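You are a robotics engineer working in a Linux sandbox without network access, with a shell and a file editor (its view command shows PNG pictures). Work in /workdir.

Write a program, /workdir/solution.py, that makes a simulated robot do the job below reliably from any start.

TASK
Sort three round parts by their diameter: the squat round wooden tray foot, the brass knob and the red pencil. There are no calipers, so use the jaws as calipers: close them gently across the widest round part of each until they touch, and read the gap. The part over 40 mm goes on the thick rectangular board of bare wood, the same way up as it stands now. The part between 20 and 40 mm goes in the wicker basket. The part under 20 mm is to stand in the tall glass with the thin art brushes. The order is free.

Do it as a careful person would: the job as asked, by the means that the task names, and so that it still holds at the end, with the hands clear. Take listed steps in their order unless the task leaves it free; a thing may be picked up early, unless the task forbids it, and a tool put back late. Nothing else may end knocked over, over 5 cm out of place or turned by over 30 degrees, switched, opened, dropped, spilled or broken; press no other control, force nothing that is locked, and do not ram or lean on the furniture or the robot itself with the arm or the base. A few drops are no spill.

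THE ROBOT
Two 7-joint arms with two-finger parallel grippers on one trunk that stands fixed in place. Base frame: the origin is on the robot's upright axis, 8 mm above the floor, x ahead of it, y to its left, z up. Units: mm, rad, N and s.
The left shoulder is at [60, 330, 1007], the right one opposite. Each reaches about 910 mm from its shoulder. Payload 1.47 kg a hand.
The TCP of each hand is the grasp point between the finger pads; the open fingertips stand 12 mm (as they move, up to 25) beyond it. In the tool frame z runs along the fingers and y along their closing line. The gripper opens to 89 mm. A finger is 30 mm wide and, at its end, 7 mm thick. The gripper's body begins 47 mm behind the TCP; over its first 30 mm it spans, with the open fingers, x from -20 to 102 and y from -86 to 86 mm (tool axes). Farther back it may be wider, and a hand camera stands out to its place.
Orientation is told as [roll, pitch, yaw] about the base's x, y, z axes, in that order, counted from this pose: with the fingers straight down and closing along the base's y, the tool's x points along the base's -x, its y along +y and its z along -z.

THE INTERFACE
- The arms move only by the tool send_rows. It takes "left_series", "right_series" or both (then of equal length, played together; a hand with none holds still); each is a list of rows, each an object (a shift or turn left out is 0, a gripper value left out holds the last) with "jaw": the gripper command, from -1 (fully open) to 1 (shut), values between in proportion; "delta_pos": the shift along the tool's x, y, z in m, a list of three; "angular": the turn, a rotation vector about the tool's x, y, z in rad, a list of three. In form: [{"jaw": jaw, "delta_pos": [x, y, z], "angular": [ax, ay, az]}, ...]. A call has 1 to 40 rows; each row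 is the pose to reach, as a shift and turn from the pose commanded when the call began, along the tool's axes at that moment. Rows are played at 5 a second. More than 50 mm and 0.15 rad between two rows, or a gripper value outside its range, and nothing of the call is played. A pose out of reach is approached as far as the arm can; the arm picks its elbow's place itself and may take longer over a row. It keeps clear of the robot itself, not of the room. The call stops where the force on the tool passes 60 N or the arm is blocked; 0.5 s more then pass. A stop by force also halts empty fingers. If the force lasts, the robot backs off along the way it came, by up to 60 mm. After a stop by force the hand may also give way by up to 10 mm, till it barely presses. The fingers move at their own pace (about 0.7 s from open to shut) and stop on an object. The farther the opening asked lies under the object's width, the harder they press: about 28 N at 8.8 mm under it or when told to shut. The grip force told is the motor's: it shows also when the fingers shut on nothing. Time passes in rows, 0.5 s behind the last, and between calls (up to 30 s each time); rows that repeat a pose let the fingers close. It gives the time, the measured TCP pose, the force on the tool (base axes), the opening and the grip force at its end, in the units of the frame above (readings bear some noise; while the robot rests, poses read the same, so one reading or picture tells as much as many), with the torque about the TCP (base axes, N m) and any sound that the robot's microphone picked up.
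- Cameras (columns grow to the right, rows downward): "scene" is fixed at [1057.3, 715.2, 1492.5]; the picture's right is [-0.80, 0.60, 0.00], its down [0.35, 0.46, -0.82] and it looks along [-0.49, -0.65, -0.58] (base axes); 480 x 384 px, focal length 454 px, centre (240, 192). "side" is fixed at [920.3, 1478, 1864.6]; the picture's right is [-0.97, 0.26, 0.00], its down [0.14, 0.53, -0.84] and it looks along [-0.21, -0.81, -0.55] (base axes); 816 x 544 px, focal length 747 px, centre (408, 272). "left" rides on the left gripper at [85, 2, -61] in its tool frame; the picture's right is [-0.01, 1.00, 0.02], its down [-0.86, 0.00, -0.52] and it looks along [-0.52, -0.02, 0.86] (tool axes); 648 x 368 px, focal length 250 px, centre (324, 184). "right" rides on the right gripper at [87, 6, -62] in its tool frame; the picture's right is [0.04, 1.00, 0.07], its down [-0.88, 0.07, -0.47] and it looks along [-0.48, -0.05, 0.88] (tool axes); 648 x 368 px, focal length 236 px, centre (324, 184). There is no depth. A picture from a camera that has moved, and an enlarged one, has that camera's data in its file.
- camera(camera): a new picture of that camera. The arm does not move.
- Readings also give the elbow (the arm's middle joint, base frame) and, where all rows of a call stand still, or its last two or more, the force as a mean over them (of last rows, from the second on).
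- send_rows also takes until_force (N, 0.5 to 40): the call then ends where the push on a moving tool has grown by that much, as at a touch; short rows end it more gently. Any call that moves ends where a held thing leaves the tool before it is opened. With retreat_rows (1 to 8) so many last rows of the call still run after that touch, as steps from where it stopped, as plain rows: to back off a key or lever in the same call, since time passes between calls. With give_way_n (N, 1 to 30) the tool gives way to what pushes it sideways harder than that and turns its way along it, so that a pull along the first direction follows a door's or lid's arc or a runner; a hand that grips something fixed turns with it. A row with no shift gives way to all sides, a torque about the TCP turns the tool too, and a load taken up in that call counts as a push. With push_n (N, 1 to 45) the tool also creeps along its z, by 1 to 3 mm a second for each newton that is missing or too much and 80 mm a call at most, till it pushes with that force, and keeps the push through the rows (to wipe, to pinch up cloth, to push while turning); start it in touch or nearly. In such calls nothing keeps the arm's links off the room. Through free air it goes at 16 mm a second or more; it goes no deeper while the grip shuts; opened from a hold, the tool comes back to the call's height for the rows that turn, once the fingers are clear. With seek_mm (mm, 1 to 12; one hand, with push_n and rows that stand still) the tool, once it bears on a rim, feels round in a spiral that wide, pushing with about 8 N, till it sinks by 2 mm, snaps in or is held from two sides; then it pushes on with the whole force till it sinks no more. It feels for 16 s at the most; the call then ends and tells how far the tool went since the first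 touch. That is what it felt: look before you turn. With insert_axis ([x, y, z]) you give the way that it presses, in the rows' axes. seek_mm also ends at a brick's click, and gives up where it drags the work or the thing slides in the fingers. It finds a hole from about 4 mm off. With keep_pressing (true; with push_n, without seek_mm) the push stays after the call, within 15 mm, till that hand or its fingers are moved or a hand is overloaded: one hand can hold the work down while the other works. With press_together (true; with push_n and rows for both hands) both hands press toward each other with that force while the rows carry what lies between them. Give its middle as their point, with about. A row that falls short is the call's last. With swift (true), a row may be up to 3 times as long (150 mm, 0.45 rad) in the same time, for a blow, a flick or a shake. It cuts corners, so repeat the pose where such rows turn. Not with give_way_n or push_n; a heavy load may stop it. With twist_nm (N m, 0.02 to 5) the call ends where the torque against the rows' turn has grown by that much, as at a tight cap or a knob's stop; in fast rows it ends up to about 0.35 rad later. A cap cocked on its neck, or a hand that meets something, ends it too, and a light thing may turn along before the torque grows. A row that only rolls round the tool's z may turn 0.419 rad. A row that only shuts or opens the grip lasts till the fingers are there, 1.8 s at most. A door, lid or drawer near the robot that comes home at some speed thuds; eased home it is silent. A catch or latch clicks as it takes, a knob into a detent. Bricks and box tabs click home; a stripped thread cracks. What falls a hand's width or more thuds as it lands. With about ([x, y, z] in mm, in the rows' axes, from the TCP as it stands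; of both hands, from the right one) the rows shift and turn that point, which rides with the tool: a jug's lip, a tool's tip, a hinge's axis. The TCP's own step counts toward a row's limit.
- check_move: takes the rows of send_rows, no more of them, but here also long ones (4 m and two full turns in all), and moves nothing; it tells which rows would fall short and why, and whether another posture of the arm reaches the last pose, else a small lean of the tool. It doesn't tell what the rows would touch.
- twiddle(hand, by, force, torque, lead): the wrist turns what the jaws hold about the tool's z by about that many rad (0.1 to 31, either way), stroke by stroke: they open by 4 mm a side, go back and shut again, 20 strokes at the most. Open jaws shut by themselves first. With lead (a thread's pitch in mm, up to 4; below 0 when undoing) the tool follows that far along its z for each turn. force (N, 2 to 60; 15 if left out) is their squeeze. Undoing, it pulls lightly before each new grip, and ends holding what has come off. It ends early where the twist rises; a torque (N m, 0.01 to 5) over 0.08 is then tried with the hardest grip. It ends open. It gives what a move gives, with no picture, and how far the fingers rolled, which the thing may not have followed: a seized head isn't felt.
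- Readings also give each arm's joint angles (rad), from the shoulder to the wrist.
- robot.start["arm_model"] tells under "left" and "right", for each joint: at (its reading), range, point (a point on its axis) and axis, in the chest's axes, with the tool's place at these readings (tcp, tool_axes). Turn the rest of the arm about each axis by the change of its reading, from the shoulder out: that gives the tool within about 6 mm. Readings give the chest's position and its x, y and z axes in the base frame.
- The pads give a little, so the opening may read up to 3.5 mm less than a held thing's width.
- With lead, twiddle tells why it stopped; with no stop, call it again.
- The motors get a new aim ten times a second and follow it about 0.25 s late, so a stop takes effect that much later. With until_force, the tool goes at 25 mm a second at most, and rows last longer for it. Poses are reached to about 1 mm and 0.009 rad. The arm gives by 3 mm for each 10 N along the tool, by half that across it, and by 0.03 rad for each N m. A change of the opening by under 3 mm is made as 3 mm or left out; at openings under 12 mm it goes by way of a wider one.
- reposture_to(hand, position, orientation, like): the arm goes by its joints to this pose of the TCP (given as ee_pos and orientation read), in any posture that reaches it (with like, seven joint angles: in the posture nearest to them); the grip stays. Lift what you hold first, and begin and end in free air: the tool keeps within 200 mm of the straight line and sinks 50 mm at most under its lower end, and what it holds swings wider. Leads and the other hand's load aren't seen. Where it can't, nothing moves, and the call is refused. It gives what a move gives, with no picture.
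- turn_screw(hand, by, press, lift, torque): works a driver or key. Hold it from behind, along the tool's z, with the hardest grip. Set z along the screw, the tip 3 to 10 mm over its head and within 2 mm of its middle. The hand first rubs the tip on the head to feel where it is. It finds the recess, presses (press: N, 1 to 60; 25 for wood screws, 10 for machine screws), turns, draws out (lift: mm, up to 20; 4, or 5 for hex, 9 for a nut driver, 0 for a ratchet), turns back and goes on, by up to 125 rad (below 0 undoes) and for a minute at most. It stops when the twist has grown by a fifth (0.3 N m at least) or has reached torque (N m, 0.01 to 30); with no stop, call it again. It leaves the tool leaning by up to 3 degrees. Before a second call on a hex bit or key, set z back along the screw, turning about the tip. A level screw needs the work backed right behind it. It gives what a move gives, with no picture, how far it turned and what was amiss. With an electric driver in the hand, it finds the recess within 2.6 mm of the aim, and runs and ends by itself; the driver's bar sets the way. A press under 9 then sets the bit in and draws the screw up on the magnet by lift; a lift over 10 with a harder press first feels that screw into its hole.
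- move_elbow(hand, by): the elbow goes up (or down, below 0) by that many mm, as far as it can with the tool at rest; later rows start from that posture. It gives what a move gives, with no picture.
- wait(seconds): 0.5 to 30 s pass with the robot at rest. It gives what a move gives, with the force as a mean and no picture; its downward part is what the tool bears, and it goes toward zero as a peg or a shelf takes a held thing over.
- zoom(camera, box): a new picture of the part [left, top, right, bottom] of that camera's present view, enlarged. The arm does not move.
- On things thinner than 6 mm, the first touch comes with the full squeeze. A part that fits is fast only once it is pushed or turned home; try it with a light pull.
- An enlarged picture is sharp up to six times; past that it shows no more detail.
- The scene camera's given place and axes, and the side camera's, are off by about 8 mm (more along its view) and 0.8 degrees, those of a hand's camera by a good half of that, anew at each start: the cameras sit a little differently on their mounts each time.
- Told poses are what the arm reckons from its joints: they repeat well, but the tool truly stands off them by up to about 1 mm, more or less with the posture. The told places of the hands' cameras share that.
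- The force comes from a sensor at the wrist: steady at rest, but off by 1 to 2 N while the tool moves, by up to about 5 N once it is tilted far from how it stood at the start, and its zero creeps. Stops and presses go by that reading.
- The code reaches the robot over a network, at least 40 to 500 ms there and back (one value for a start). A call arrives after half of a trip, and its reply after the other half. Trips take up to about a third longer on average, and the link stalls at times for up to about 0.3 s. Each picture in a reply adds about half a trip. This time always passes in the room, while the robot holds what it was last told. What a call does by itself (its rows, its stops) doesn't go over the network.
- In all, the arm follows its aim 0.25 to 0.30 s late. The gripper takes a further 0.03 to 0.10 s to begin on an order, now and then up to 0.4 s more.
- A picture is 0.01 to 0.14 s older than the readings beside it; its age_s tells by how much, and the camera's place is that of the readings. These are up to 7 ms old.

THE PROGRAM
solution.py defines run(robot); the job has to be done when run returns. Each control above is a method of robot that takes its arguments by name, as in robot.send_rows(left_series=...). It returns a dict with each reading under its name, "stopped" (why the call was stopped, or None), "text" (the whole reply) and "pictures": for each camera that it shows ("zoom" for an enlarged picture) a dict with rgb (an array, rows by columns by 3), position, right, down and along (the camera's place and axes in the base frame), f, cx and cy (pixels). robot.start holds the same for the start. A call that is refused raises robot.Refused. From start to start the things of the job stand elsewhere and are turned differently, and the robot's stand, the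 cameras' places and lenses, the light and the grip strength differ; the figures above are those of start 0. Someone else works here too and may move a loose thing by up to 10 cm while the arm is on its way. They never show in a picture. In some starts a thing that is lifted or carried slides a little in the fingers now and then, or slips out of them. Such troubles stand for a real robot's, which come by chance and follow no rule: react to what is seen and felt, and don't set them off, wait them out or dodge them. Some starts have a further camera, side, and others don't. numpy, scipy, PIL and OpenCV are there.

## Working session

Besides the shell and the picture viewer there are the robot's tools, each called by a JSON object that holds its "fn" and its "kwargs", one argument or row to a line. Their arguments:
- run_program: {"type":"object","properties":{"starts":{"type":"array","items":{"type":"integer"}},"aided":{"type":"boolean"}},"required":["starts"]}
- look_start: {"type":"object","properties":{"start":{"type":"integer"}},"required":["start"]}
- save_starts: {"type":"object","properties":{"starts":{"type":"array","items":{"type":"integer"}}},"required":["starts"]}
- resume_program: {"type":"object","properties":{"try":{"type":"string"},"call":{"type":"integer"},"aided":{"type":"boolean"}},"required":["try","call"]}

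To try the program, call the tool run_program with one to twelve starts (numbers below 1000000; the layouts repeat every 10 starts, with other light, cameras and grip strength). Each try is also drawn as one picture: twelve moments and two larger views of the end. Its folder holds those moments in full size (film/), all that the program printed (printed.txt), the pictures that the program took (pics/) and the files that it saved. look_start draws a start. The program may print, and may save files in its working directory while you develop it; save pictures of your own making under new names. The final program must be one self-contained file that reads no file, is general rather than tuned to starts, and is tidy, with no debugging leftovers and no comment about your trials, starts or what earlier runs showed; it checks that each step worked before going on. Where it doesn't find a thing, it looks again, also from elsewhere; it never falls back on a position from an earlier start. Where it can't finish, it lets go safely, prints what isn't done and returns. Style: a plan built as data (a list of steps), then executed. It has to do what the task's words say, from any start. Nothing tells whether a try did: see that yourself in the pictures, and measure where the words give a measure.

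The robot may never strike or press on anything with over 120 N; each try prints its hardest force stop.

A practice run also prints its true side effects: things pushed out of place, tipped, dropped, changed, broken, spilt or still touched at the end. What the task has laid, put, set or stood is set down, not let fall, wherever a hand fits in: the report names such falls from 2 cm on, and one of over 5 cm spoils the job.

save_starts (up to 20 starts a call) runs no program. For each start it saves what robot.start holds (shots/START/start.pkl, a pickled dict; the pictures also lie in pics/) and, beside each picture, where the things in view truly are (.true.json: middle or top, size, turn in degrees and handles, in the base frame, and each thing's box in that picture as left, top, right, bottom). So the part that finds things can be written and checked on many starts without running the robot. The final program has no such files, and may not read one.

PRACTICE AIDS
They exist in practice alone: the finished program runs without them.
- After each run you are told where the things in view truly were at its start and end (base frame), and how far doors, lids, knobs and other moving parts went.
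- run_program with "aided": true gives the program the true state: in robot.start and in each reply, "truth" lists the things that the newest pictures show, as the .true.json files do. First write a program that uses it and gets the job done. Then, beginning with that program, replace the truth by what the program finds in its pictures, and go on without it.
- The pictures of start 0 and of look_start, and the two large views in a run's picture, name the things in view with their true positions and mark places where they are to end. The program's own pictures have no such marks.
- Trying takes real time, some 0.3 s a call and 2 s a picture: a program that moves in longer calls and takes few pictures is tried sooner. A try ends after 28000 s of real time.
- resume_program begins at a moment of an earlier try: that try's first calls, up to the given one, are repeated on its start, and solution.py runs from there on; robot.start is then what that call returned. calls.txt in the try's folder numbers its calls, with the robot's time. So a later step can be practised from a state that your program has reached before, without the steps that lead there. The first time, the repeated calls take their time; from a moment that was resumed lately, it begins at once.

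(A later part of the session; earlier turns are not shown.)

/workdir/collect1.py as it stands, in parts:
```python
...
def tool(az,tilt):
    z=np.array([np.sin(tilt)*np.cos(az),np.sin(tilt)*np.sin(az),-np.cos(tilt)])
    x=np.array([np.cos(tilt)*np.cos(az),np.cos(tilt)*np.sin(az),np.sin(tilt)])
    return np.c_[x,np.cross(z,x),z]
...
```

```bash
cd /workdir; mkdir -p src data; for d in runs/00[345]_start*; do s=${d##*start}; cp $d/survey.pkl data/s$s.pkl; done
cat > src/a_head.py <<'E'
"""Sort three round parts by their diameter, with the jaws as calipers.

The hand cameras survey the bench, refine their own mounts and find the things by their shapes.
Each part is then gauged between the jaws and carried to the place that the reading calls for.
Lengths are in mm, angles in rad, and places in the base frame unless noted otherwise.
"""
import itertools
from dataclasses import dataclass, field, replace

import cv2
import numpy as np
from scipy import ndimage, optimize
from scipy.spatial.transform import Rotation

HANDS = ("left", "right")
SIDE = {"left": 1, "right": -1}
OTHER = {"left": "right", "right": "left"}
UP = np.array([0.0, 0.0, 1.0])
FINGERS_DOWN = np.diag([-1.0, 1.0, -1.0])
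FULL_OPENING = 88.7


class Failure(Exception):
    """A step did not work out."""


# ---------------------------------------------------------------- geometry

def norm(v):
    return np.linalg.norm(v, axis=-1)


def unit(v):
    v = np.asarray(v, float)
    return v / np.maximum(norm(v), 1e-9)[..., None]


def heading(angle):
    """Level unit vector, or vectors, at this angle about the upright."""
    return np.stack([np.cos(angle), np.sin(angle), np.zeros_like(angle)], -1)


def bearing(v):
    return np.arctan2(v[..., 1], v[..., 0])


def wrap(angle):
    return (angle + np.pi) % (2 * np.pi) - np.pi


def turn(rotvec):
    return Rotation.from_rotvec(rotvec).as_matrix()


def tool_axes(azimuth, tilt):
    """Jaws level, the camera on the azimuth's side, the fingers leaning that way by tilt."""
    x = np.cos(tilt) * heading(azimuth) + np.sin(tilt) * UP
    z = np.sin(tilt) * heading(azimuth) - np.cos(tilt) * UP
    return np.c_[x, np.cross(z, x), z]


@dataclass
class Pose:
    pos: np.ndarray
    axes: np.ndarray

    def to_base(self, points):
        return self.pos + np.asarray(points) @ self.axes.T

    def to_local(self, points):
        return (np.asarray(points) - self.pos) @ self.axes

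    def shifted(self, by):
        return Pose(self.pos + by, self.axes)

    def at_height(self, z):
        return Pose(np.r_[self.pos[:2], z], self.axes)

    def turn_to(self, other):
        return Rotation.from_matrix(self.axes.T @ other.axes).as_rotvec()

    def steps_to(self, other, shift, angle):
        """Evenly spaced poses up to the other one, at most shift and angle apart."""
        way, swing = other.pos - self.pos, self.turn_to(other)
        count = int(np.ceil(max(norm(way) / shift, norm(swing) / angle, 1e-6)))
        shares = np.arange(1, count + 1) / count
        return [Pose(self.pos + share * way, self.axes @ turned)
                for share, turned in zip(shares, turn(shares[:, None] * swing))]


def fingertip(opening):
    """How far the fingertips stand beyond the TCP; they swing on links 55 mm long."""
    return np.sqrt(55.0 ** 2 - (opening / 2 - 8.9) ** 2) - 30.0


def finger_boxes(opening):
    """Pads, their backs, knuckles and outer links as (x, y, z) ranges in the tool frame."""
    half, tip = opening / 2, fingertip(opening)
    one = [((-16, 16), (half, half + 7), (tip - 41, tip)),
           ((-8, 8), (half + 7, half + 13), (tip - 41, tip - 7)),
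           ((-13, 13), (min(half + 4, 20), half + 19), (-47, tip - 41)),
           ((-6, 6), (half + 19, half + 36), (tip - 72, tip - 50)),
           ((-6, 6), (half + 36, 56 + 0.69 * half), (tip - 90, tip - 59))]
    return one + [(x, (-y[1], -y[0]), z) for x, y, z in one]


E
cat > src/b_view.py <<'E'
# ---------------------------------------------------------------- pictures

@dataclass
class Grid:
    """Square cells on a level plane; rows run along x, columns along y."""
    low: np.ndarray
    high: np.ndarray
    step: float

    @classmethod
    def around(cls, centre, reach, step):
        return cls(centre[:2] - reach, centre[:2] + reach, step)

    def points(self, z):
        x, y = np.meshgrid(*(np.arange(a, b, self.step) for a, b in zip(self.low, self.high)), indexing="ij")
        return np.dstack([x, y, np.full_like(x, z, float)]).astype(np.float32)

    def place(self, cells, z):
        xy = self.low + np.asarray(cells, float) * self.step
        return np.concatenate([xy, np.full_like(xy[..., :1], z)], -1)


class View:
    """A picture from a hand's camera, with the camera's place."""

    def __init__(self, picture, hand, tool, opening, mount=np.zeros(6)):
        self.hand, self.tool, self.rgb, self.f = hand, tool, picture["rgb"], picture["f"]
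        self.centre = np.array([picture["cx"], picture["cy"]]) - 0.5
        self.told = Pose(np.array(picture["position"]), np.c_[picture["right"], picture["down"], picture["along"]])
        self.correct(mount)
        self.tone = cv2.GaussianBlur(np.log(self.rgb.astype(np.float32) + 16), (0, 0), 0.6)
        clear = np.ones(self.rgb.shape[:2], np.uint8)
        for box in finger_boxes(opening)[:3] + finger_boxes(opening)[5:8]:
            corners = tool.to_base(list(itertools.product(*(np.array(box) + (-4, 4)))))
            cv2.fillConvexPoly(clear, cv2.convexHull(self.project(corners).astype(np.int32)), 0)
        self.clear = clear

    def correct(self, mount):
        """Shift and turn the told camera place by the error of its mount."""
        self.eye = Pose(self.told.to_base(mount[:3]), self.told.axes @ turn(mount[3:]))

    def project(self, points):
        local = self.eye.to_local(points)
        return self.centre + self.f * local[..., :2] / np.maximum(local[..., 2:], 1.0)

    def rays(self, pixels):
        flat = (np.asarray(pixels) - self.centre) / self.f
        return unit(np.concatenate([flat, np.ones_like(flat[..., :1])], -1) @ self.eye.axes.T)

    def sample(self, points):
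        """Logarithmic colours at a 2-D array of points, and which of the points are in sight."""
        pixels = self.project(points).astype(np.float32)
        return (cv2.remap(self.tone, pixels, None, cv2.INTER_LINEAR, borderMode=cv2.BORDER_REPLICATE),
                cv2.remap(self.clear, pixels, None, cv2.INTER_NEAREST) > 0)


E
cat > dev.py <<'E'
import pickle,glob,re,time,sys
def build(upto='z'):
    return ''.join(open(f).read() for f in sorted(glob.glob('/workdir/src/*.py')) if f.split('/')[-1][0]<=upto)
exec(compile(build(),'/workdir/_all.py','exec')); open('/workdir/_all.py','w').write(build())
STARTS=sorted(int(re.findall(r's(\d+)\.pkl',f)[0]) for f in glob.glob('/workdir/data/s*.pkl'))
SHORT={'wooden tray foot':'foot','sample board':'board','spare drawer knob':'knob','wicker basket':'basket','pencil':'pencil','tall glass':'glass'}
def load(s,cal=False):
    P=pickle.load(open(f'/workdir/data/s{s}.pkl','rb'))
    V=[View(v,v['hand'],Pose(*v['pose']),88.7) for v in P['views']]
    T={SHORT[t['name']]:t for t in P['truth'] if t['name'] in SHORT}
    T['brush']=[t for t in P['truth'] if 'brush' in t['name']]
    T['z']=T['board']['foot_top_z'][0]
    T['zooms']={SHORT[k]:View(v,'left',Pose(*v['pose']),88.7) for k,v in P['zooms'].items()}
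    T['start']=P['start']
    if cal:
        m,z=pickle.load(open(f'/workdir/data/cal{s}.pkl','rb'))
        for v in V+list(T['zooms'].values()): v.correct(m[v.hand])
        T['zest']=z
    return V,T
def tile(ims,cols,name='/workdir/v/a.png',scale=1):
    ims=[np.dstack([i]*3) if i.ndim==2 else i for i in ims]
    h=max(i.shape[0] for i in ims); w=max(i.shape[1] for i in ims)
    ims=[cv2.copyMakeBorder(np.ascontiguousarray(np.clip(i,0,255).astype('u1')),0,h-i.shape[0]+2,0,w-i.shape[1]+2,0) for i in ims]
    ims+=[ims[0]*0]*(-len(ims)%cols)
    M=np.vstack([np.hstack(ims[i:i+cols]) for i in range(0,len(ims),cols)])
    cv2.imwrite(name,cv2.resize(M,None,fx=scale,fy=scale,interpolation=cv2.INTER_AREA)[...,::-1])
def col(t): return np.exp(t)-16
np.set_printoptions(precision=2,suppress=True,linewidth=200)
E
cat > t_cal.py <<'E'
from dev import *
def feats(v,grid,z):
    t,ok=v.sample(grid.points(z)); g=t.mean(2)
    g=g-cv2.GaussianBlur(g,(0,0),12); g/=np.sqrt(cv2.GaussianBlur(g*g,(0,0),10))+.02
    im=np.clip(128+50*g,0,255).astype('u1')
    sift=cv2.SIFT_create(1500,contrastThreshold=.02,enable_precise_upscale=True)
    k=sift.detect(im,cv2.erode(ok.astype('u1'),np.ones((9,9))))
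    k=list({p.pt:p for p in k}.values())
    for p in k: p.angle=0
    k,d=sift.compute(im,k)
    return v.project(grid.place([p.pt[::-1] for p in k],z)),d,im
def cross(a,b,pa,pb):
    ra,rb=a.rays(pa),b.rays(pb); n=np.cross(ra,rb); base=b.eye.pos-a.eye.pos
    n2=(n*n).sum(1)
    ta=(np.cross(base,rb)*n).sum(1)/n2; tb=(np.cross(base,ra)*n).sum(1)/n2
    miss=n@base/np.hypot(norm(np.cross(base,ra)),norm(np.cross(base,rb)))*a.f
    return miss,(a.eye.pos+ta[:,None]*ra+b.eye.pos+tb[:,None]*rb)/2
for s in STARTS[:int(sys.argv[1])]:
    t0=time.time()
    V,T=load(s); grid=Grid(np.array([300,-700]),np.array([1150,700]),1.6)
    F=[feats(v,grid,800) for v in V]
    M=[]
    for i,j in itertools.combinations(range(len(V)),2):
        m=cv2.BFMatcher().knnMatch(F[i][1],F[j][1],k=2)
        m=np.array([(a.queryIdx,a.trainIdx) for a,b in m if a.distance<.75*b.distance]).reshape(-1,2).astype(int)
        pa,pb=F[i][0][m[:,0]],F[j][0][m[:,1]]
        e,p=cross(V[i],V[j],pa,pb); k=abs(e)<12
        M.append([V[i],V[j],pa[k],pb[k]])
    sc=np.tile([4,4,4,.008,.008,.008],2)
    def res(x):
        for v in V: v.correct((x*sc)[6*HANDS.index(v.hand):][:6])
        return np.concatenate([cross(*m)[0] for m in M]+[x*.3])
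    x=np.zeros(12)
    for fs in (2,.5,.2): x=optimize.least_squares(res,x,loss='cauchy',f_scale=fs).x
    e=res(x)[:-12]; P=np.vstack([cross(*m)[1] for m in M])[abs(e)<.4]
    h=P[:,2]-T['z']; 
    zs=np.arange(-30,40,.25); dens=np.exp(-.5*((h[:,None]-zs)/1.5)**2).sum(0)
    k=abs(h-zs[dens.argmax()])<4; co=np.linalg.lstsq(np.c_[(P[k,:2]-[700,0])/1000,np.ones(k.sum())],h[k],rcond=None)[0]
    print(s,len(e),len(P),'startview',sum((abs(cross(*m)[0])<.4).sum() for m in M if m[0] in V[:2]),'med %.2f'%np.median(abs(e)),x*np.tile([4,4,4,.46,.46,.46],2),'z',zs[dens.argmax()],int(dens.max()),int(dens[abs(zs)>8].max()),co,'%.1fs'%(time.time()-t0))
E
python3 t_cal.py 24
```

```text
0 1874 1243 startview 305 med 0.20 [-1.74  1.09 13.9   0.1   0.21 -0.17  1.6   2.69  7.12 -0.33  0.05 -0.26] z 18.5 262 262 [ 1.75 -0.39 18.15] 2.9s
1 1933 1192 startview 397 med 0.25 [-4.1  -1.84  1.18 -0.84  0.26 -0.02 -3.75 -1.63  9.55 -0.29 -0.02 -0.21] z 18.25 240 240 [ 0.86  0.29 18.08] 3.1s
2 2075 1229 startview 450 med 0.28 [-2.22 -4.07  7.35  0.28  0.16 -0.05  0.3   2.59 -8.3   0.26 -0.12  0.15] z 4.0 155 152 [ 2.48 -2.09  3.74] 2.8s
3 2098 1181 startview 330 med 0.31 [ -2.03   0.92  -3.39  -0.18   0.34  -0.05   1.75   1.48 -13.21   0.02  -0.    -0.33] z 18.75 164 164 [ 0.01  2.58 18.24] 2.9s
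4 1921 1132 startview 260 med 0.28 [-3.94  5.06  9.12  0.11 -0.04 -0.03  2.18 -5.44 -0.34 -0.22 -0.37  0.38] z 17.0 224 224 [-0.52 -2.62 17.68] 3.0s
5 1930 1098 startview 329 med 0.32 [ 0.73 -4.73  3.44 -0.01 -0.18  0.11  6.1   0.68  3.57 -0.09  0.2   0.62] z 19.0 247 247 [-2.1  -0.81 19.29] 2.9s
6 1418 831 startview 183 med 0.28 [-5.63 -2.79  2.89 -0.21  0.12  0.36  2.68 -2.32 -5.33 -0.32  0.06  0.31] z 18.0 196 196 [ 1.46  0.75 17.7 ] 2.8s
7 1620 1026 startview 339 med 0.25 [-5.92  3.76  1.41  0.19 -0.67 -0.32 -0.16  4.57 -0.54  0.04 -0.   -0.34] z 18.5 215 215 [-2.3  -0.12 18.69] 3.0s
8 1685 1048 startview 282 med 0.24 [-3.24  1.29  5.89  0.09 -0.13 -0.08  4.38  4.15 -5.01  0.12 -0.43  0.19] z 18.0 225 225 [ 1.24 -2.63 18.18] 2.8s
9 2104 1333 startview 382 med 0.26 [ 2.18  0.05  5.03 -0.06  0.33  0.01  1.67  4.42  3.56  0.09  0.24  0.32] z 20.25 230 230 [ 0.13 -0.08 20.26] 2.8s
10 1614 984 startview 244 med 0.25 [-3.16 -0.9  11.35  0.2   0.22  0.15 -1.76 -0.71 -0.07  0.13  0.5  -0.54] z 17.75 223 223 [ 1.13  0.15 17.47] 2.8s
11 2069 1311 startview 418 med 0.25 [ 3.01  0.43  0.74  0.1   0.1   0.22 -1.95 -1.8  -3.75  0.24 -0.2  -0.04] z 18.0 271 271 [ 1.33  0.34 17.71] 2.8s
12 1584 843 startview 255 med 0.36 [ 1.8  -2.29 13.28  0.14 -0.04 -0.1   3.42 -0.6  -2.16 -0.1  -0.05 -0.21] z 18.0 169 169 [ 0.33 -1.26 18.06] 3.2s
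13 1753 974 startview 299 med 0.33 [-3.88  2.37 -5.86  0.44 -0.04  0.36  2.74  2.08 -1.59  0.21 -0.16  0.57] z 20.25 126 126 [ 0.03  0.36 20.21] 2.9s
14 1944 1145 startview 305 med 0.29 [ 0.72 -0.24 12.01 -0.07  0.1  -0.56  3.31 -1.48 -1.26 -0.3   0.04 -0.69] z 17.0 320 320 [-0.43 -1.32 17.38] 3.2s
15 1855 1117 startview 320 med 0.27 [ 0.32 -1.04  5.33 -0.17 -0.29 -0.37  0.66  3.76 -5.67  0.05  0.28  0.13] z 18.75 298 298 [ 1.24 -0.56 18.65] 2.9s
16 1672 1024 startview 287 med 0.27 [-0.07 -1.23 -2.46  0.33 -0.04  0.29  4.5  -2.61 -0.82 -0.12  0.27 -0.08] z 18.25 276 276 [ 0.23 -1.32 18.27] 2.8s
17 1913 1252 startview 410 med 0.21 [ -1.56   0.89  18.96  -0.02  -0.23  -0.08  -1.56   1.05 -10.55  -0.25   0.05  -0.54] z 18.25 235 235 [ 0.16  0.47 18.06] 3.0s
18 1797 1122 startview 336 med 0.26 [-0.29 -2.02 -1.89 -0.21 -0.4   0.15  0.92  0.47 -4.37 -0.19  0.22  0.11] z 18.75 225 225 [ 2.08 -0.87 18.59] 2.9s
19 2118 1306 startview 414 med 0.26 [ 0.75  2.11 -1.07  0.    0.08  0.39  2.33  3.53 -2.37 -0.19  0.05 -0.13] z 18.75 318 318 [ 3.54 -0.94 18.07] 2.8s
20 1360 737 startview 144 med 0.33 [ 0.72 -3.52 -0.93 -0.1   0.04 -0.39  1.73 -1.75 -7.01  0.18  0.85 -0.09] z 19.25 115 115 [ 0.8   1.17 19.07] 2.9s
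22 1705 955 startview 315 med 0.32 [ 2.9   4.05 -8.75  0.36 -0.03  0.05  0.67 -0.5  -5.28 -0.06 -0.22  0.26] z 20.5 110 110 [ 6.38 -1.21 19.94] 2.8s
25 1846 1101 startview 327 med 0.28 [-2.34  0.72  4.02  0.12  0.13  0.84 -0.13  3.86 -5.61  0.17  0.56  0.25] z 19.75 216 216 [ 1.67 -0.05 19.52] 2.9s
28 2142 1412 startview 391 med 0.21 [-0.34 -0.27  1.43  0.64 -0.09  0.18 -1.65 -3.07  0.79  0.12  0.01  0.25] z 18.5 228 228 [ 3.93 -0.62 18.1 ] 2.9s
```

```bash
cd /workdir; cat > src/c_cal.py <<'E'
# ---------------------------------------------------------------- camera mounts and bench height

WORKSPACE = Grid(np.array([380.0, -760.0]), np.array([1060.0, 700.0]), 1.6)


def texture(view, grid, z):
    """The view laid flat on a plane with its local contrast evened out, and the cells in sight."""
    tone, seen = view.sample(grid.points(z))
    grey = tone.mean(2)
    grey -= cv2.GaussianBlur(grey, (0, 0), 12)
    return grey / (np.sqrt(cv2.GaussianBlur(grey * grey, (0, 0), 10)) + 0.02), seen


def features(view, z):
    flat, seen = texture(view, WORKSPACE, z)
    image = np.clip(128 + 50 * flat, 0, 255).astype(np.uint8)
    sift = cv2.SIFT_create(1500, contrastThreshold=0.02, enable_precise_upscale=True)
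    spots = list({s.pt: s for s in sift.detect(image, shrink(seen, 4).astype(np.uint8))}.values())
    for spot in spots:
        spot.angle = 0
    spots, codes = sift.compute(image, spots)
    return view.project(WORKSPACE.place(np.reshape([s.pt[::-1] for s in spots], (-1, 2)), z)), codes


def shrink(mask, cells):
    return cv2.erode(mask.astype(np.uint8), np.ones((2 * cells + 1,) * 2, np.uint8)) > 0


def cross_rays(a, b, pixels_a, pixels_b):
    """By how many pixels the rays of two views miss each other, and where they come nearest."""
    ray_a, ray_b, base = a.rays(pixels_a), b.rays(pixels_b), b.eye.pos - a.eye.pos
    normal = np.cross(ray_a, ray_b)
    depth = (np.cross(base, ray_b) * normal).sum(1) / np.maximum((normal ** 2).sum(1), 1e-12)
    miss = a.f * (normal @ base) / np.hypot(norm(np.cross(base, ray_a)), norm(np.cross(base, ray_b)))
    return miss, a.eye.pos + depth[:, None] * ray_a


def calibrate(views, z):
    """Correct the views so that the rays to matched features meet; gives the mounts and the features."""
    pairs = []
    found = [(view, *features(view, z)) for view in views]
    for (a, pixels_a, codes_a), (b, pixels_b, codes_b) in itertools.combinations(found, 2):
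        if min(len(pixels_a), len(pixels_b)) < 2:
            continue
        index = np.array([(best.queryIdx, best.trainIdx) for best, second in cv2.BFMatcher().knnMatch(codes_a, codes_b, 2)
                          if best.distance < 0.75 * second.distance], int).reshape(-1, 2)
        index = index[abs(cross_rays(a, b, pixels_a[index[:, 0]], pixels_b[index[:, 1]])[0]) < 12]
        pairs.append((a, b, pixels_a[index[:, 0]], pixels_b[index[:, 1]]))

    def mounts(x):
        return dict(zip(HANDS, x.reshape(2, 6) * [4, 4, 9, 0.008, 0.008, 0.008]))

    def misses(x):
        for view in views:
            view.correct(mounts(x)[view.hand])
        return np.concatenate([cross_rays(*pair)[0] for pair in pairs] + [0.1 * x])

    x = np.zeros(12)
    for scale in (2, 0.5, 0.3):
        x = optimize.least_squares(misses, x, loss="cauchy", f_scale=scale).x
    good = abs(misses(x)[:-12]) < 0.4
    return mounts(x), np.vstack([cross_rays(*pair)[1] for pair in pairs])[good]


E
cat > t_cal.py <<'E'
from dev import *
ims=[]
for s in STARTS:
    V,T=load(s)
    m,P=calibrate(V,800)
    h=P[:,2]-T['z']; zs=np.arange(-30,40,.25); dens=np.exp(-.5*((h[:,None]-zs)/1.5)**2).sum(0)
    # dense sweep
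    g=replace(WORKSPACE,step=3.); Z=np.arange(-9,25,1.5); sc=[]
    t0=time.time()
    for z in Z:
        pts=g.points(T['z']+z); S=0;N=0;Q=0
        for v in V[2:]:
            t,ok=v.sample(pts); t=t.mean(2); t-=cv2.GaussianBlur(t,(0,0),2); t/=np.sqrt(cv2.GaussianBlur(t*t,(0,0),4))+.002
            t*=ok; S=S+t; Q=Q+t*t; N=N+ok
        sc.append(((S*S-Q)/np.maximum(N*(N-1),12)).mean())
    sc=np.array(sc); i=sc.argmax(); zz=Z[i]+1.5*.5*(sc[i-1]-sc[i+1])/(sc[i-1]-2*sc[i]+sc[i+1])
    print(s,m['left'][:3],m['right'][:3],'board',zs[zs>10][dens[zs>10].argmax()],'table',zs[abs(zs)<8][dens[abs(zs)<8].argmax()],'sweep %.1f'%zz,sc[::3],'%.1f'%(time.time()-t0))
    pickle.dump((m,T['z']+zz),open(f'data/cal{s}.pkl','wb'))
    if s in (0,3,17,22):
      for v in V[8:10]:
        im=cv2.resize((255*(v.rgb/255)**.6).astype('u1'),None,fx=2,fy=2,interpolation=cv2.INTER_CUBIC)
        for b in finger_boxes(88.7)[::5]:
            for p in v.project(v.tool.to_base(list(itertools.product(*b)))): cv2.circle(im,np.round((p+.5)*2-.5).astype(int),2,(255,0,0),-1)
        ims.append(im[440:680,250:1050])
tile(ims,2)
E
python3 t_cal.py
```

```text
0 [-1.71  0.86 14.  ] [1.69 2.61 7.23] board 18.5 table 0.0 sweep 0.1 [0.05 0.09 0.14 0.1  0.06 0.04 0.04 0.04] 1.0
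1 [-4.14 -2.15  2.44] [-4.49 -2.22 10.4 ] board 17.5 table 1.5 sweep 0.3 [0.04 0.06 0.08 0.07 0.06 0.06 0.06 0.04] 0.9
2 [-2.43 -3.84  7.05] [ 0.31  2.2  -8.84] board 19.0 table 4.75 sweep 1.1 [0.04 0.07 0.1  0.09 0.07 0.05 0.05 0.05] 1.0
3 [-2.05  1.17 -3.96] [  1.85   1.25 -13.31] board 18.5 table 1.25 sweep 1.2 [0.05 0.08 0.11 0.1  0.07 0.06 0.06 0.05] 1.1
4 [-3.9   5.18  9.17] [ 2.37 -5.46 -0.34] board 17.25 table 2.75 sweep 0.0 [0.06 0.1  0.12 0.1  0.07 0.06 0.06 0.05] 0.9
5 [ 0.46 -4.48  3.36] [5.89 0.72 3.55] board 19.0 table 5.0 sweep 1.5 [0.04 0.06 0.1  0.09 0.07 0.06 0.06 0.05] 0.9
6 [-5.96 -2.16  2.86] [ 2.26 -2.31 -5.75] board 18.25 table 6.25 sweep 0.3 [0.04 0.07 0.09 0.08 0.05 0.05 0.05 0.04] 0.9
7 [-5.93  3.89  2.04] [-0.56  3.87  0.31] board 18.5 table 6.0 sweep 0.9 [0.04 0.07 0.1  0.09 0.06 0.05 0.05 0.05] 0.9
8 [-3.18  1.28  5.81] [ 4.6   4.16 -5.27] board 18.0 table 2.75 sweep 0.2 [0.04 0.07 0.11 0.08 0.05 0.04 0.05 0.04] 1.0
9 [2.06 0.15 5.09] [1.79 4.43 3.6 ] board 20.25 table 7.75 sweep 2.8 [0.03 0.05 0.08 0.09 0.07 0.06 0.06 0.05] 0.9
10 [-3.34 -1.13 11.47] [-1.84 -0.94  0.27] board 17.75 table -0.25 sweep -0.4 [0.05 0.08 0.11 0.08 0.05 0.05 0.04 0.04] 0.9
11 [2.88 0.2  0.71] [-1.8  -2.24 -4.01] board 18.0 table 0.25 sweep -0.3 [0.04 0.08 0.1  0.08 0.05 0.05 0.05 0.04] 0.9
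12 [ 1.81 -1.56 13.03] [ 3.62  0.16 -2.11] board 18.0 table 1.25 sweep 0.7 [0.04 0.07 0.09 0.08 0.06 0.05 0.05 0.04] 0.9
13 [-3.77  2.78 -5.  ] [ 2.48  2.3  -0.48] board 19.75 table 6.75 sweep 1.6 [0.03 0.06 0.1  0.09 0.07 0.05 0.05 0.04] 0.9
14 [ 0.62 -1.15 11.48] [ 3.97 -1.8  -1.33] board 17.0 table 0.0 sweep -0.9 [0.05 0.09 0.11 0.08 0.05 0.05 0.04 0.03] 1.0
15 [ 0.23 -1.18  5.21] [ 0.52  3.79 -5.77] board 18.75 table 2.75 sweep 0.7 [0.04 0.07 0.1  0.08 0.06 0.05 0.05 0.04] 1.0
16 [-0.12 -1.13 -2.81] [ 4.3  -2.29 -0.95] board 18.75 table 7.0 sweep 0.6 [0.03 0.06 0.09 0.07 0.05 0.04 0.05 0.04] 1.0
17 [-1.51  0.71 18.68] [ -1.66   0.47 -10.73] board 18.25 table 7.25 sweep -0.2 [0.05 0.09 0.12 0.09 0.06 0.05 0.05 0.05] 1.0
18 [-0.26 -1.93 -2.05] [ 0.87  0.86 -4.26] board 18.75 table 7.25 sweep 0.7 [0.03 0.06 0.1  0.08 0.05 0.04 0.04 0.04] 1.0
19 [ 0.46  2.08 -1.16] [ 2.25  3.52 -2.55] board 18.5 table 0.25 sweep 1.0 [0.03 0.06 0.09 0.08 0.05 0.05 0.05 0.04] 1.1
20 [ 0.98 -4.11 -0.64] [ 3.45 -2.7  -5.65] board 18.5 table 7.5 sweep 0.9 [0.04 0.06 0.08 0.07 0.05 0.05 0.05 0.04] 1.0
22 [ 2.85  4.24 -8.65] [ 0.08 -0.53 -6.02] board 20.25 table 7.0 sweep 3.5 [0.03 0.05 0.08 0.09 0.07 0.06 0.06 0.05] 1.0
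25 [-2.17  0.69  4.19] [ 0.1   4.12 -5.18] board 19.5 table 4.75 sweep 1.6 [0.03 0.06 0.09 0.09 0.06 0.06 0.06 0.06] 1.1
28 [-0.39 -0.25  1.8 ] [-1.65 -3.03  0.8 ] board 18.5 table 6.25 sweep 1.0 [0.04 0.07 0.1  0.09 0.06 0.05 0.05 0.05] 1.1
```

View /workdir/v/a.png

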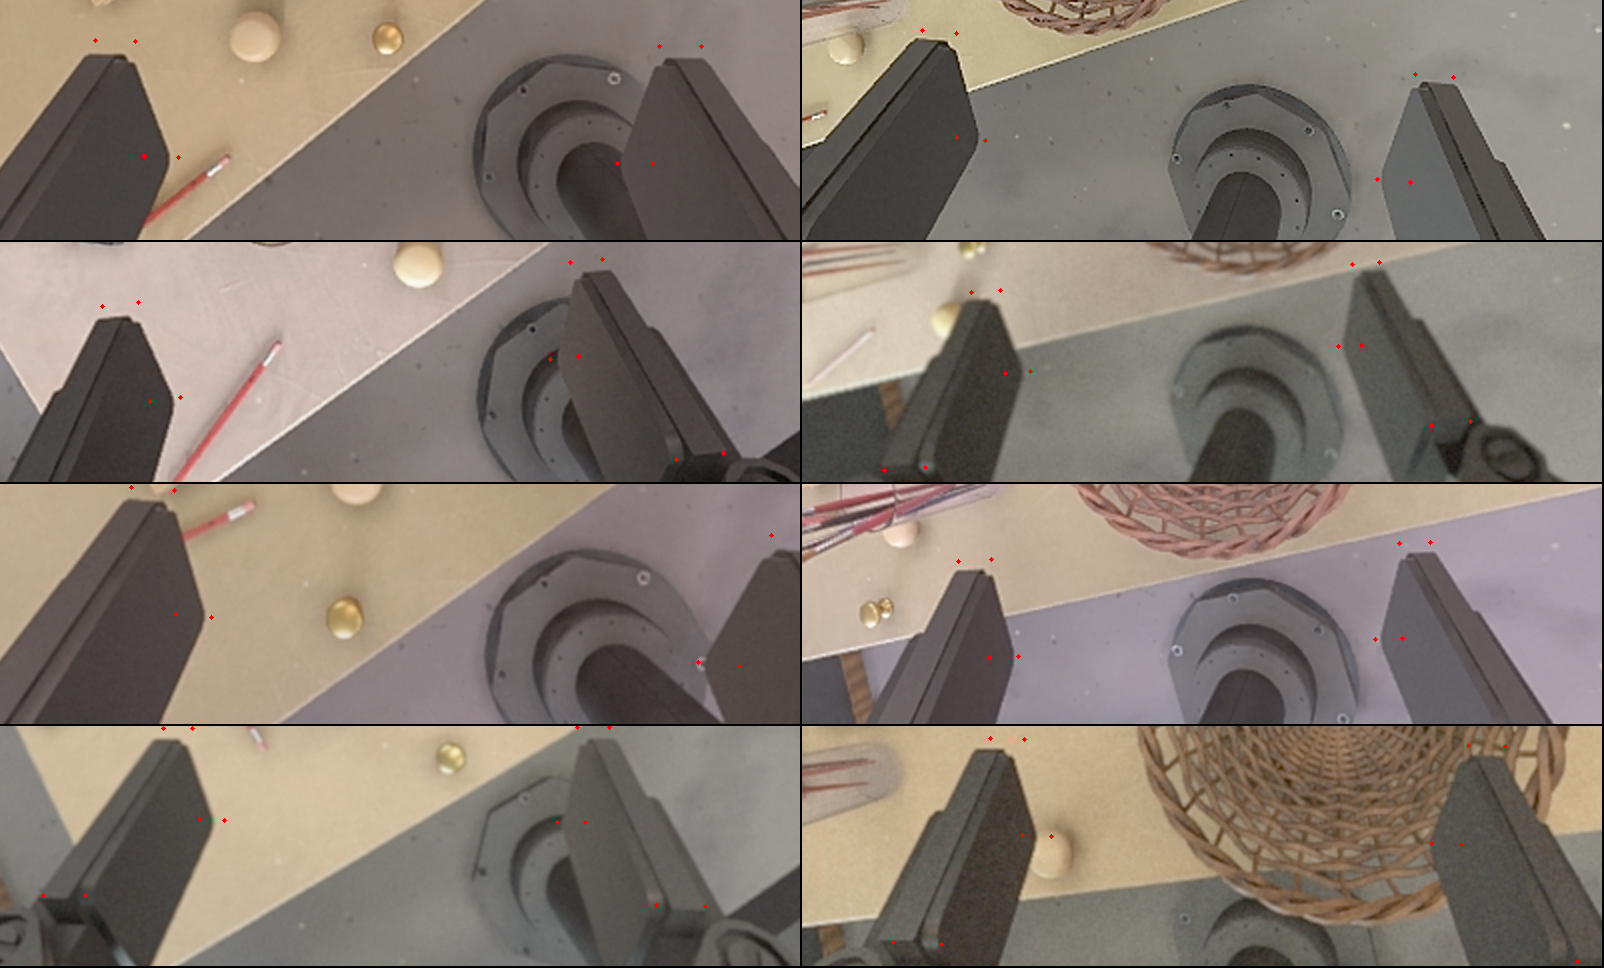

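```bash
cd /workdir; cat > t2.py <<'E'
from dev import *
import warnings; warnings.simplefilter('ignore')
ims=[]
for s in STARTS:
    V,T=load(s,1)
    g=Grid(np.array([430.,-650]),np.array([1000.,600]),3.2)
    S=[]
    for v in V[2:]:
        t,ok=v.sample(g.points(T['z']+8)); t[~ok]=np.nan; S.append(t)
    S=np.array(S); m=np.nanmedian(S,0); S-=np.nanmedian(S-m,(1,2))[:,None,None]
    im=np.nan_to_num(col(np.nanmedian(S,0)))[::-1,::-1].clip(0,255).astype('u1').copy()
    cv2.putText(im,str(s),(2,170),0,.5,(255,255,255)); ims.append(im)
tile(ims,4)
E
python3 t2.py
```

```text
(no output)
```

View /workdir/v/a.png

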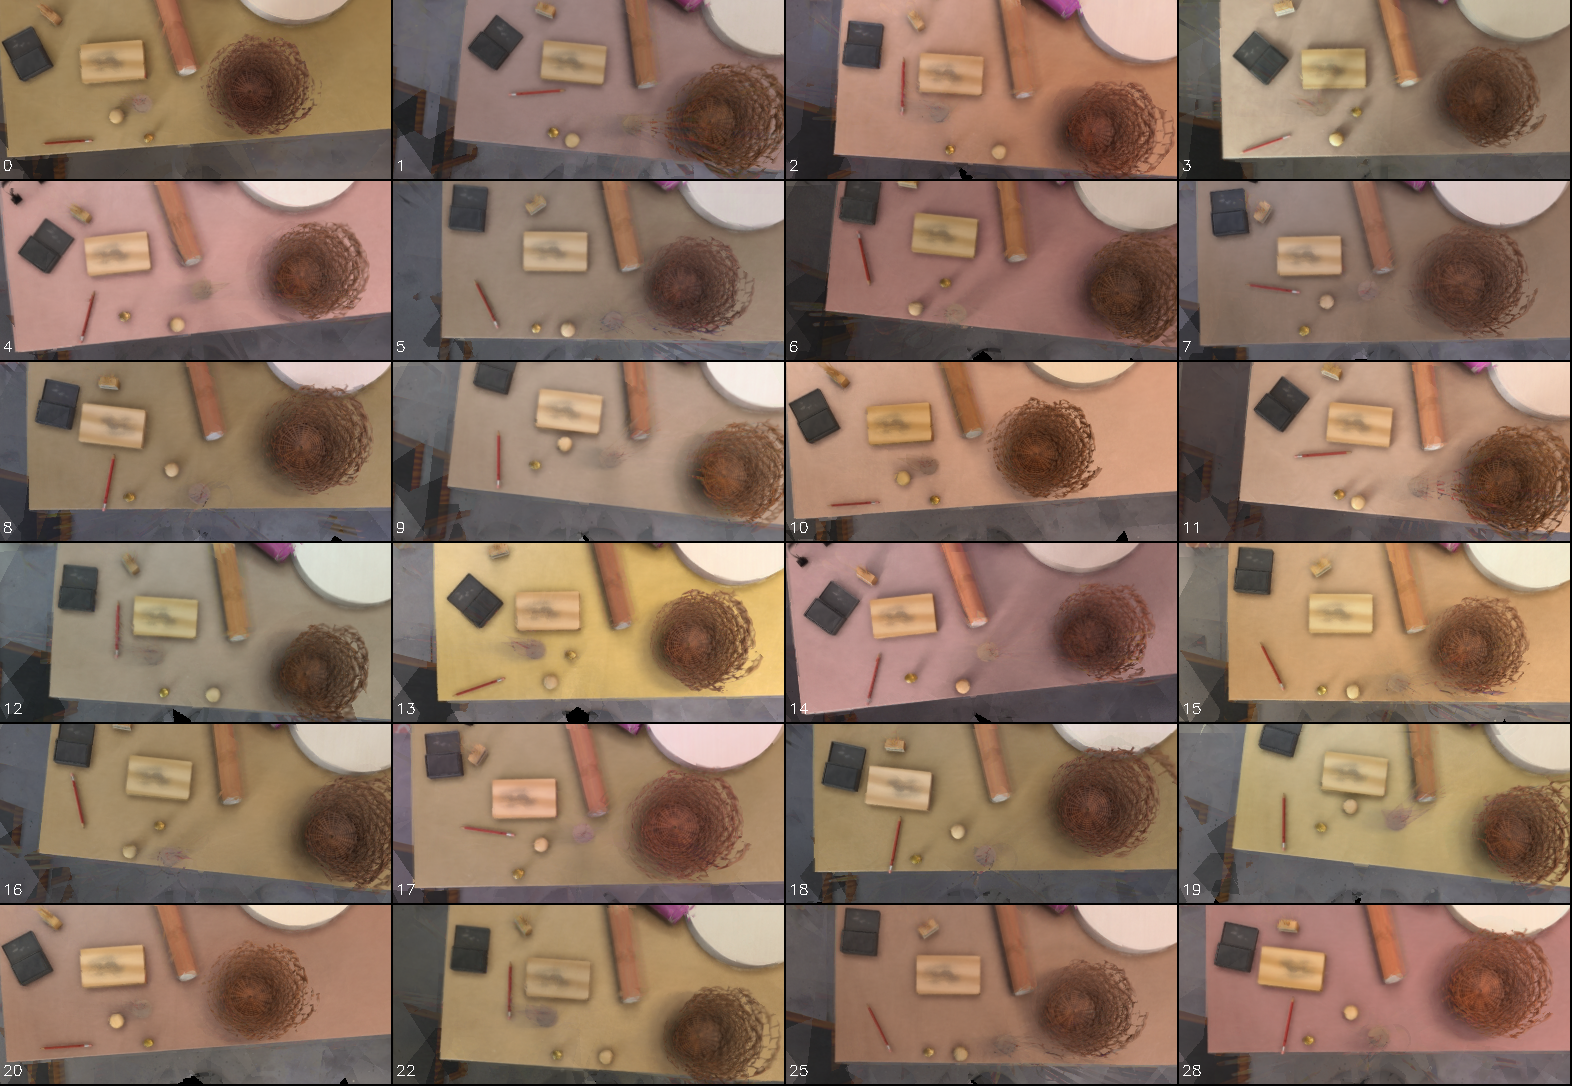

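```bash
cd /workdir; cat > t3.py <<'E'
from dev import *
ims=[]
for s in (0,3,4,12,22,28):
    V,T=load(s,1)
    c=np.array(T['pencil']['centre']); d=heading(np.radians(T['pencil']['yaw'])); n=np.cross(UP,d)
    a,b=np.meshgrid(np.arange(-105,105,.4),np.arange(-10,10,.4))
    L=T['pencil']['size'][0]
    for v in (V[2],V[4],V[6]):
        t,ok=v.sample(c+a[...,None]*d+b[...,None]*n); im=col(t).copy()
        for e in(-L/2,L/2): im[:8,int((e+105)/.4)]=(0,255,0)
        ims.append(im)
tile(ims,3,'v/b.png')
ims=[]
for s in (1,2,5,9,13,16,19,22):
    V,T=load(s,1)
    for k in('foot','knob'):
        v=T['zooms'][k]; p=v.project(np.array(T[k]['centre'])); im=cv2.getRectSubPix(v.rgb,(194,170),tuple(map(float,p))); ims.append(im)
tile(ims,8,'v/c.png')
b,c=cv2.imread('v/b.png'),cv2.imread('v/c.png'); w=min(b.shape[1],c.shape[1]); cv2.imwrite('v/a.png',np.vstack([b[:,:w],c[:,:w]]))
E
python3 t3.py
```

```text
(no output)
```

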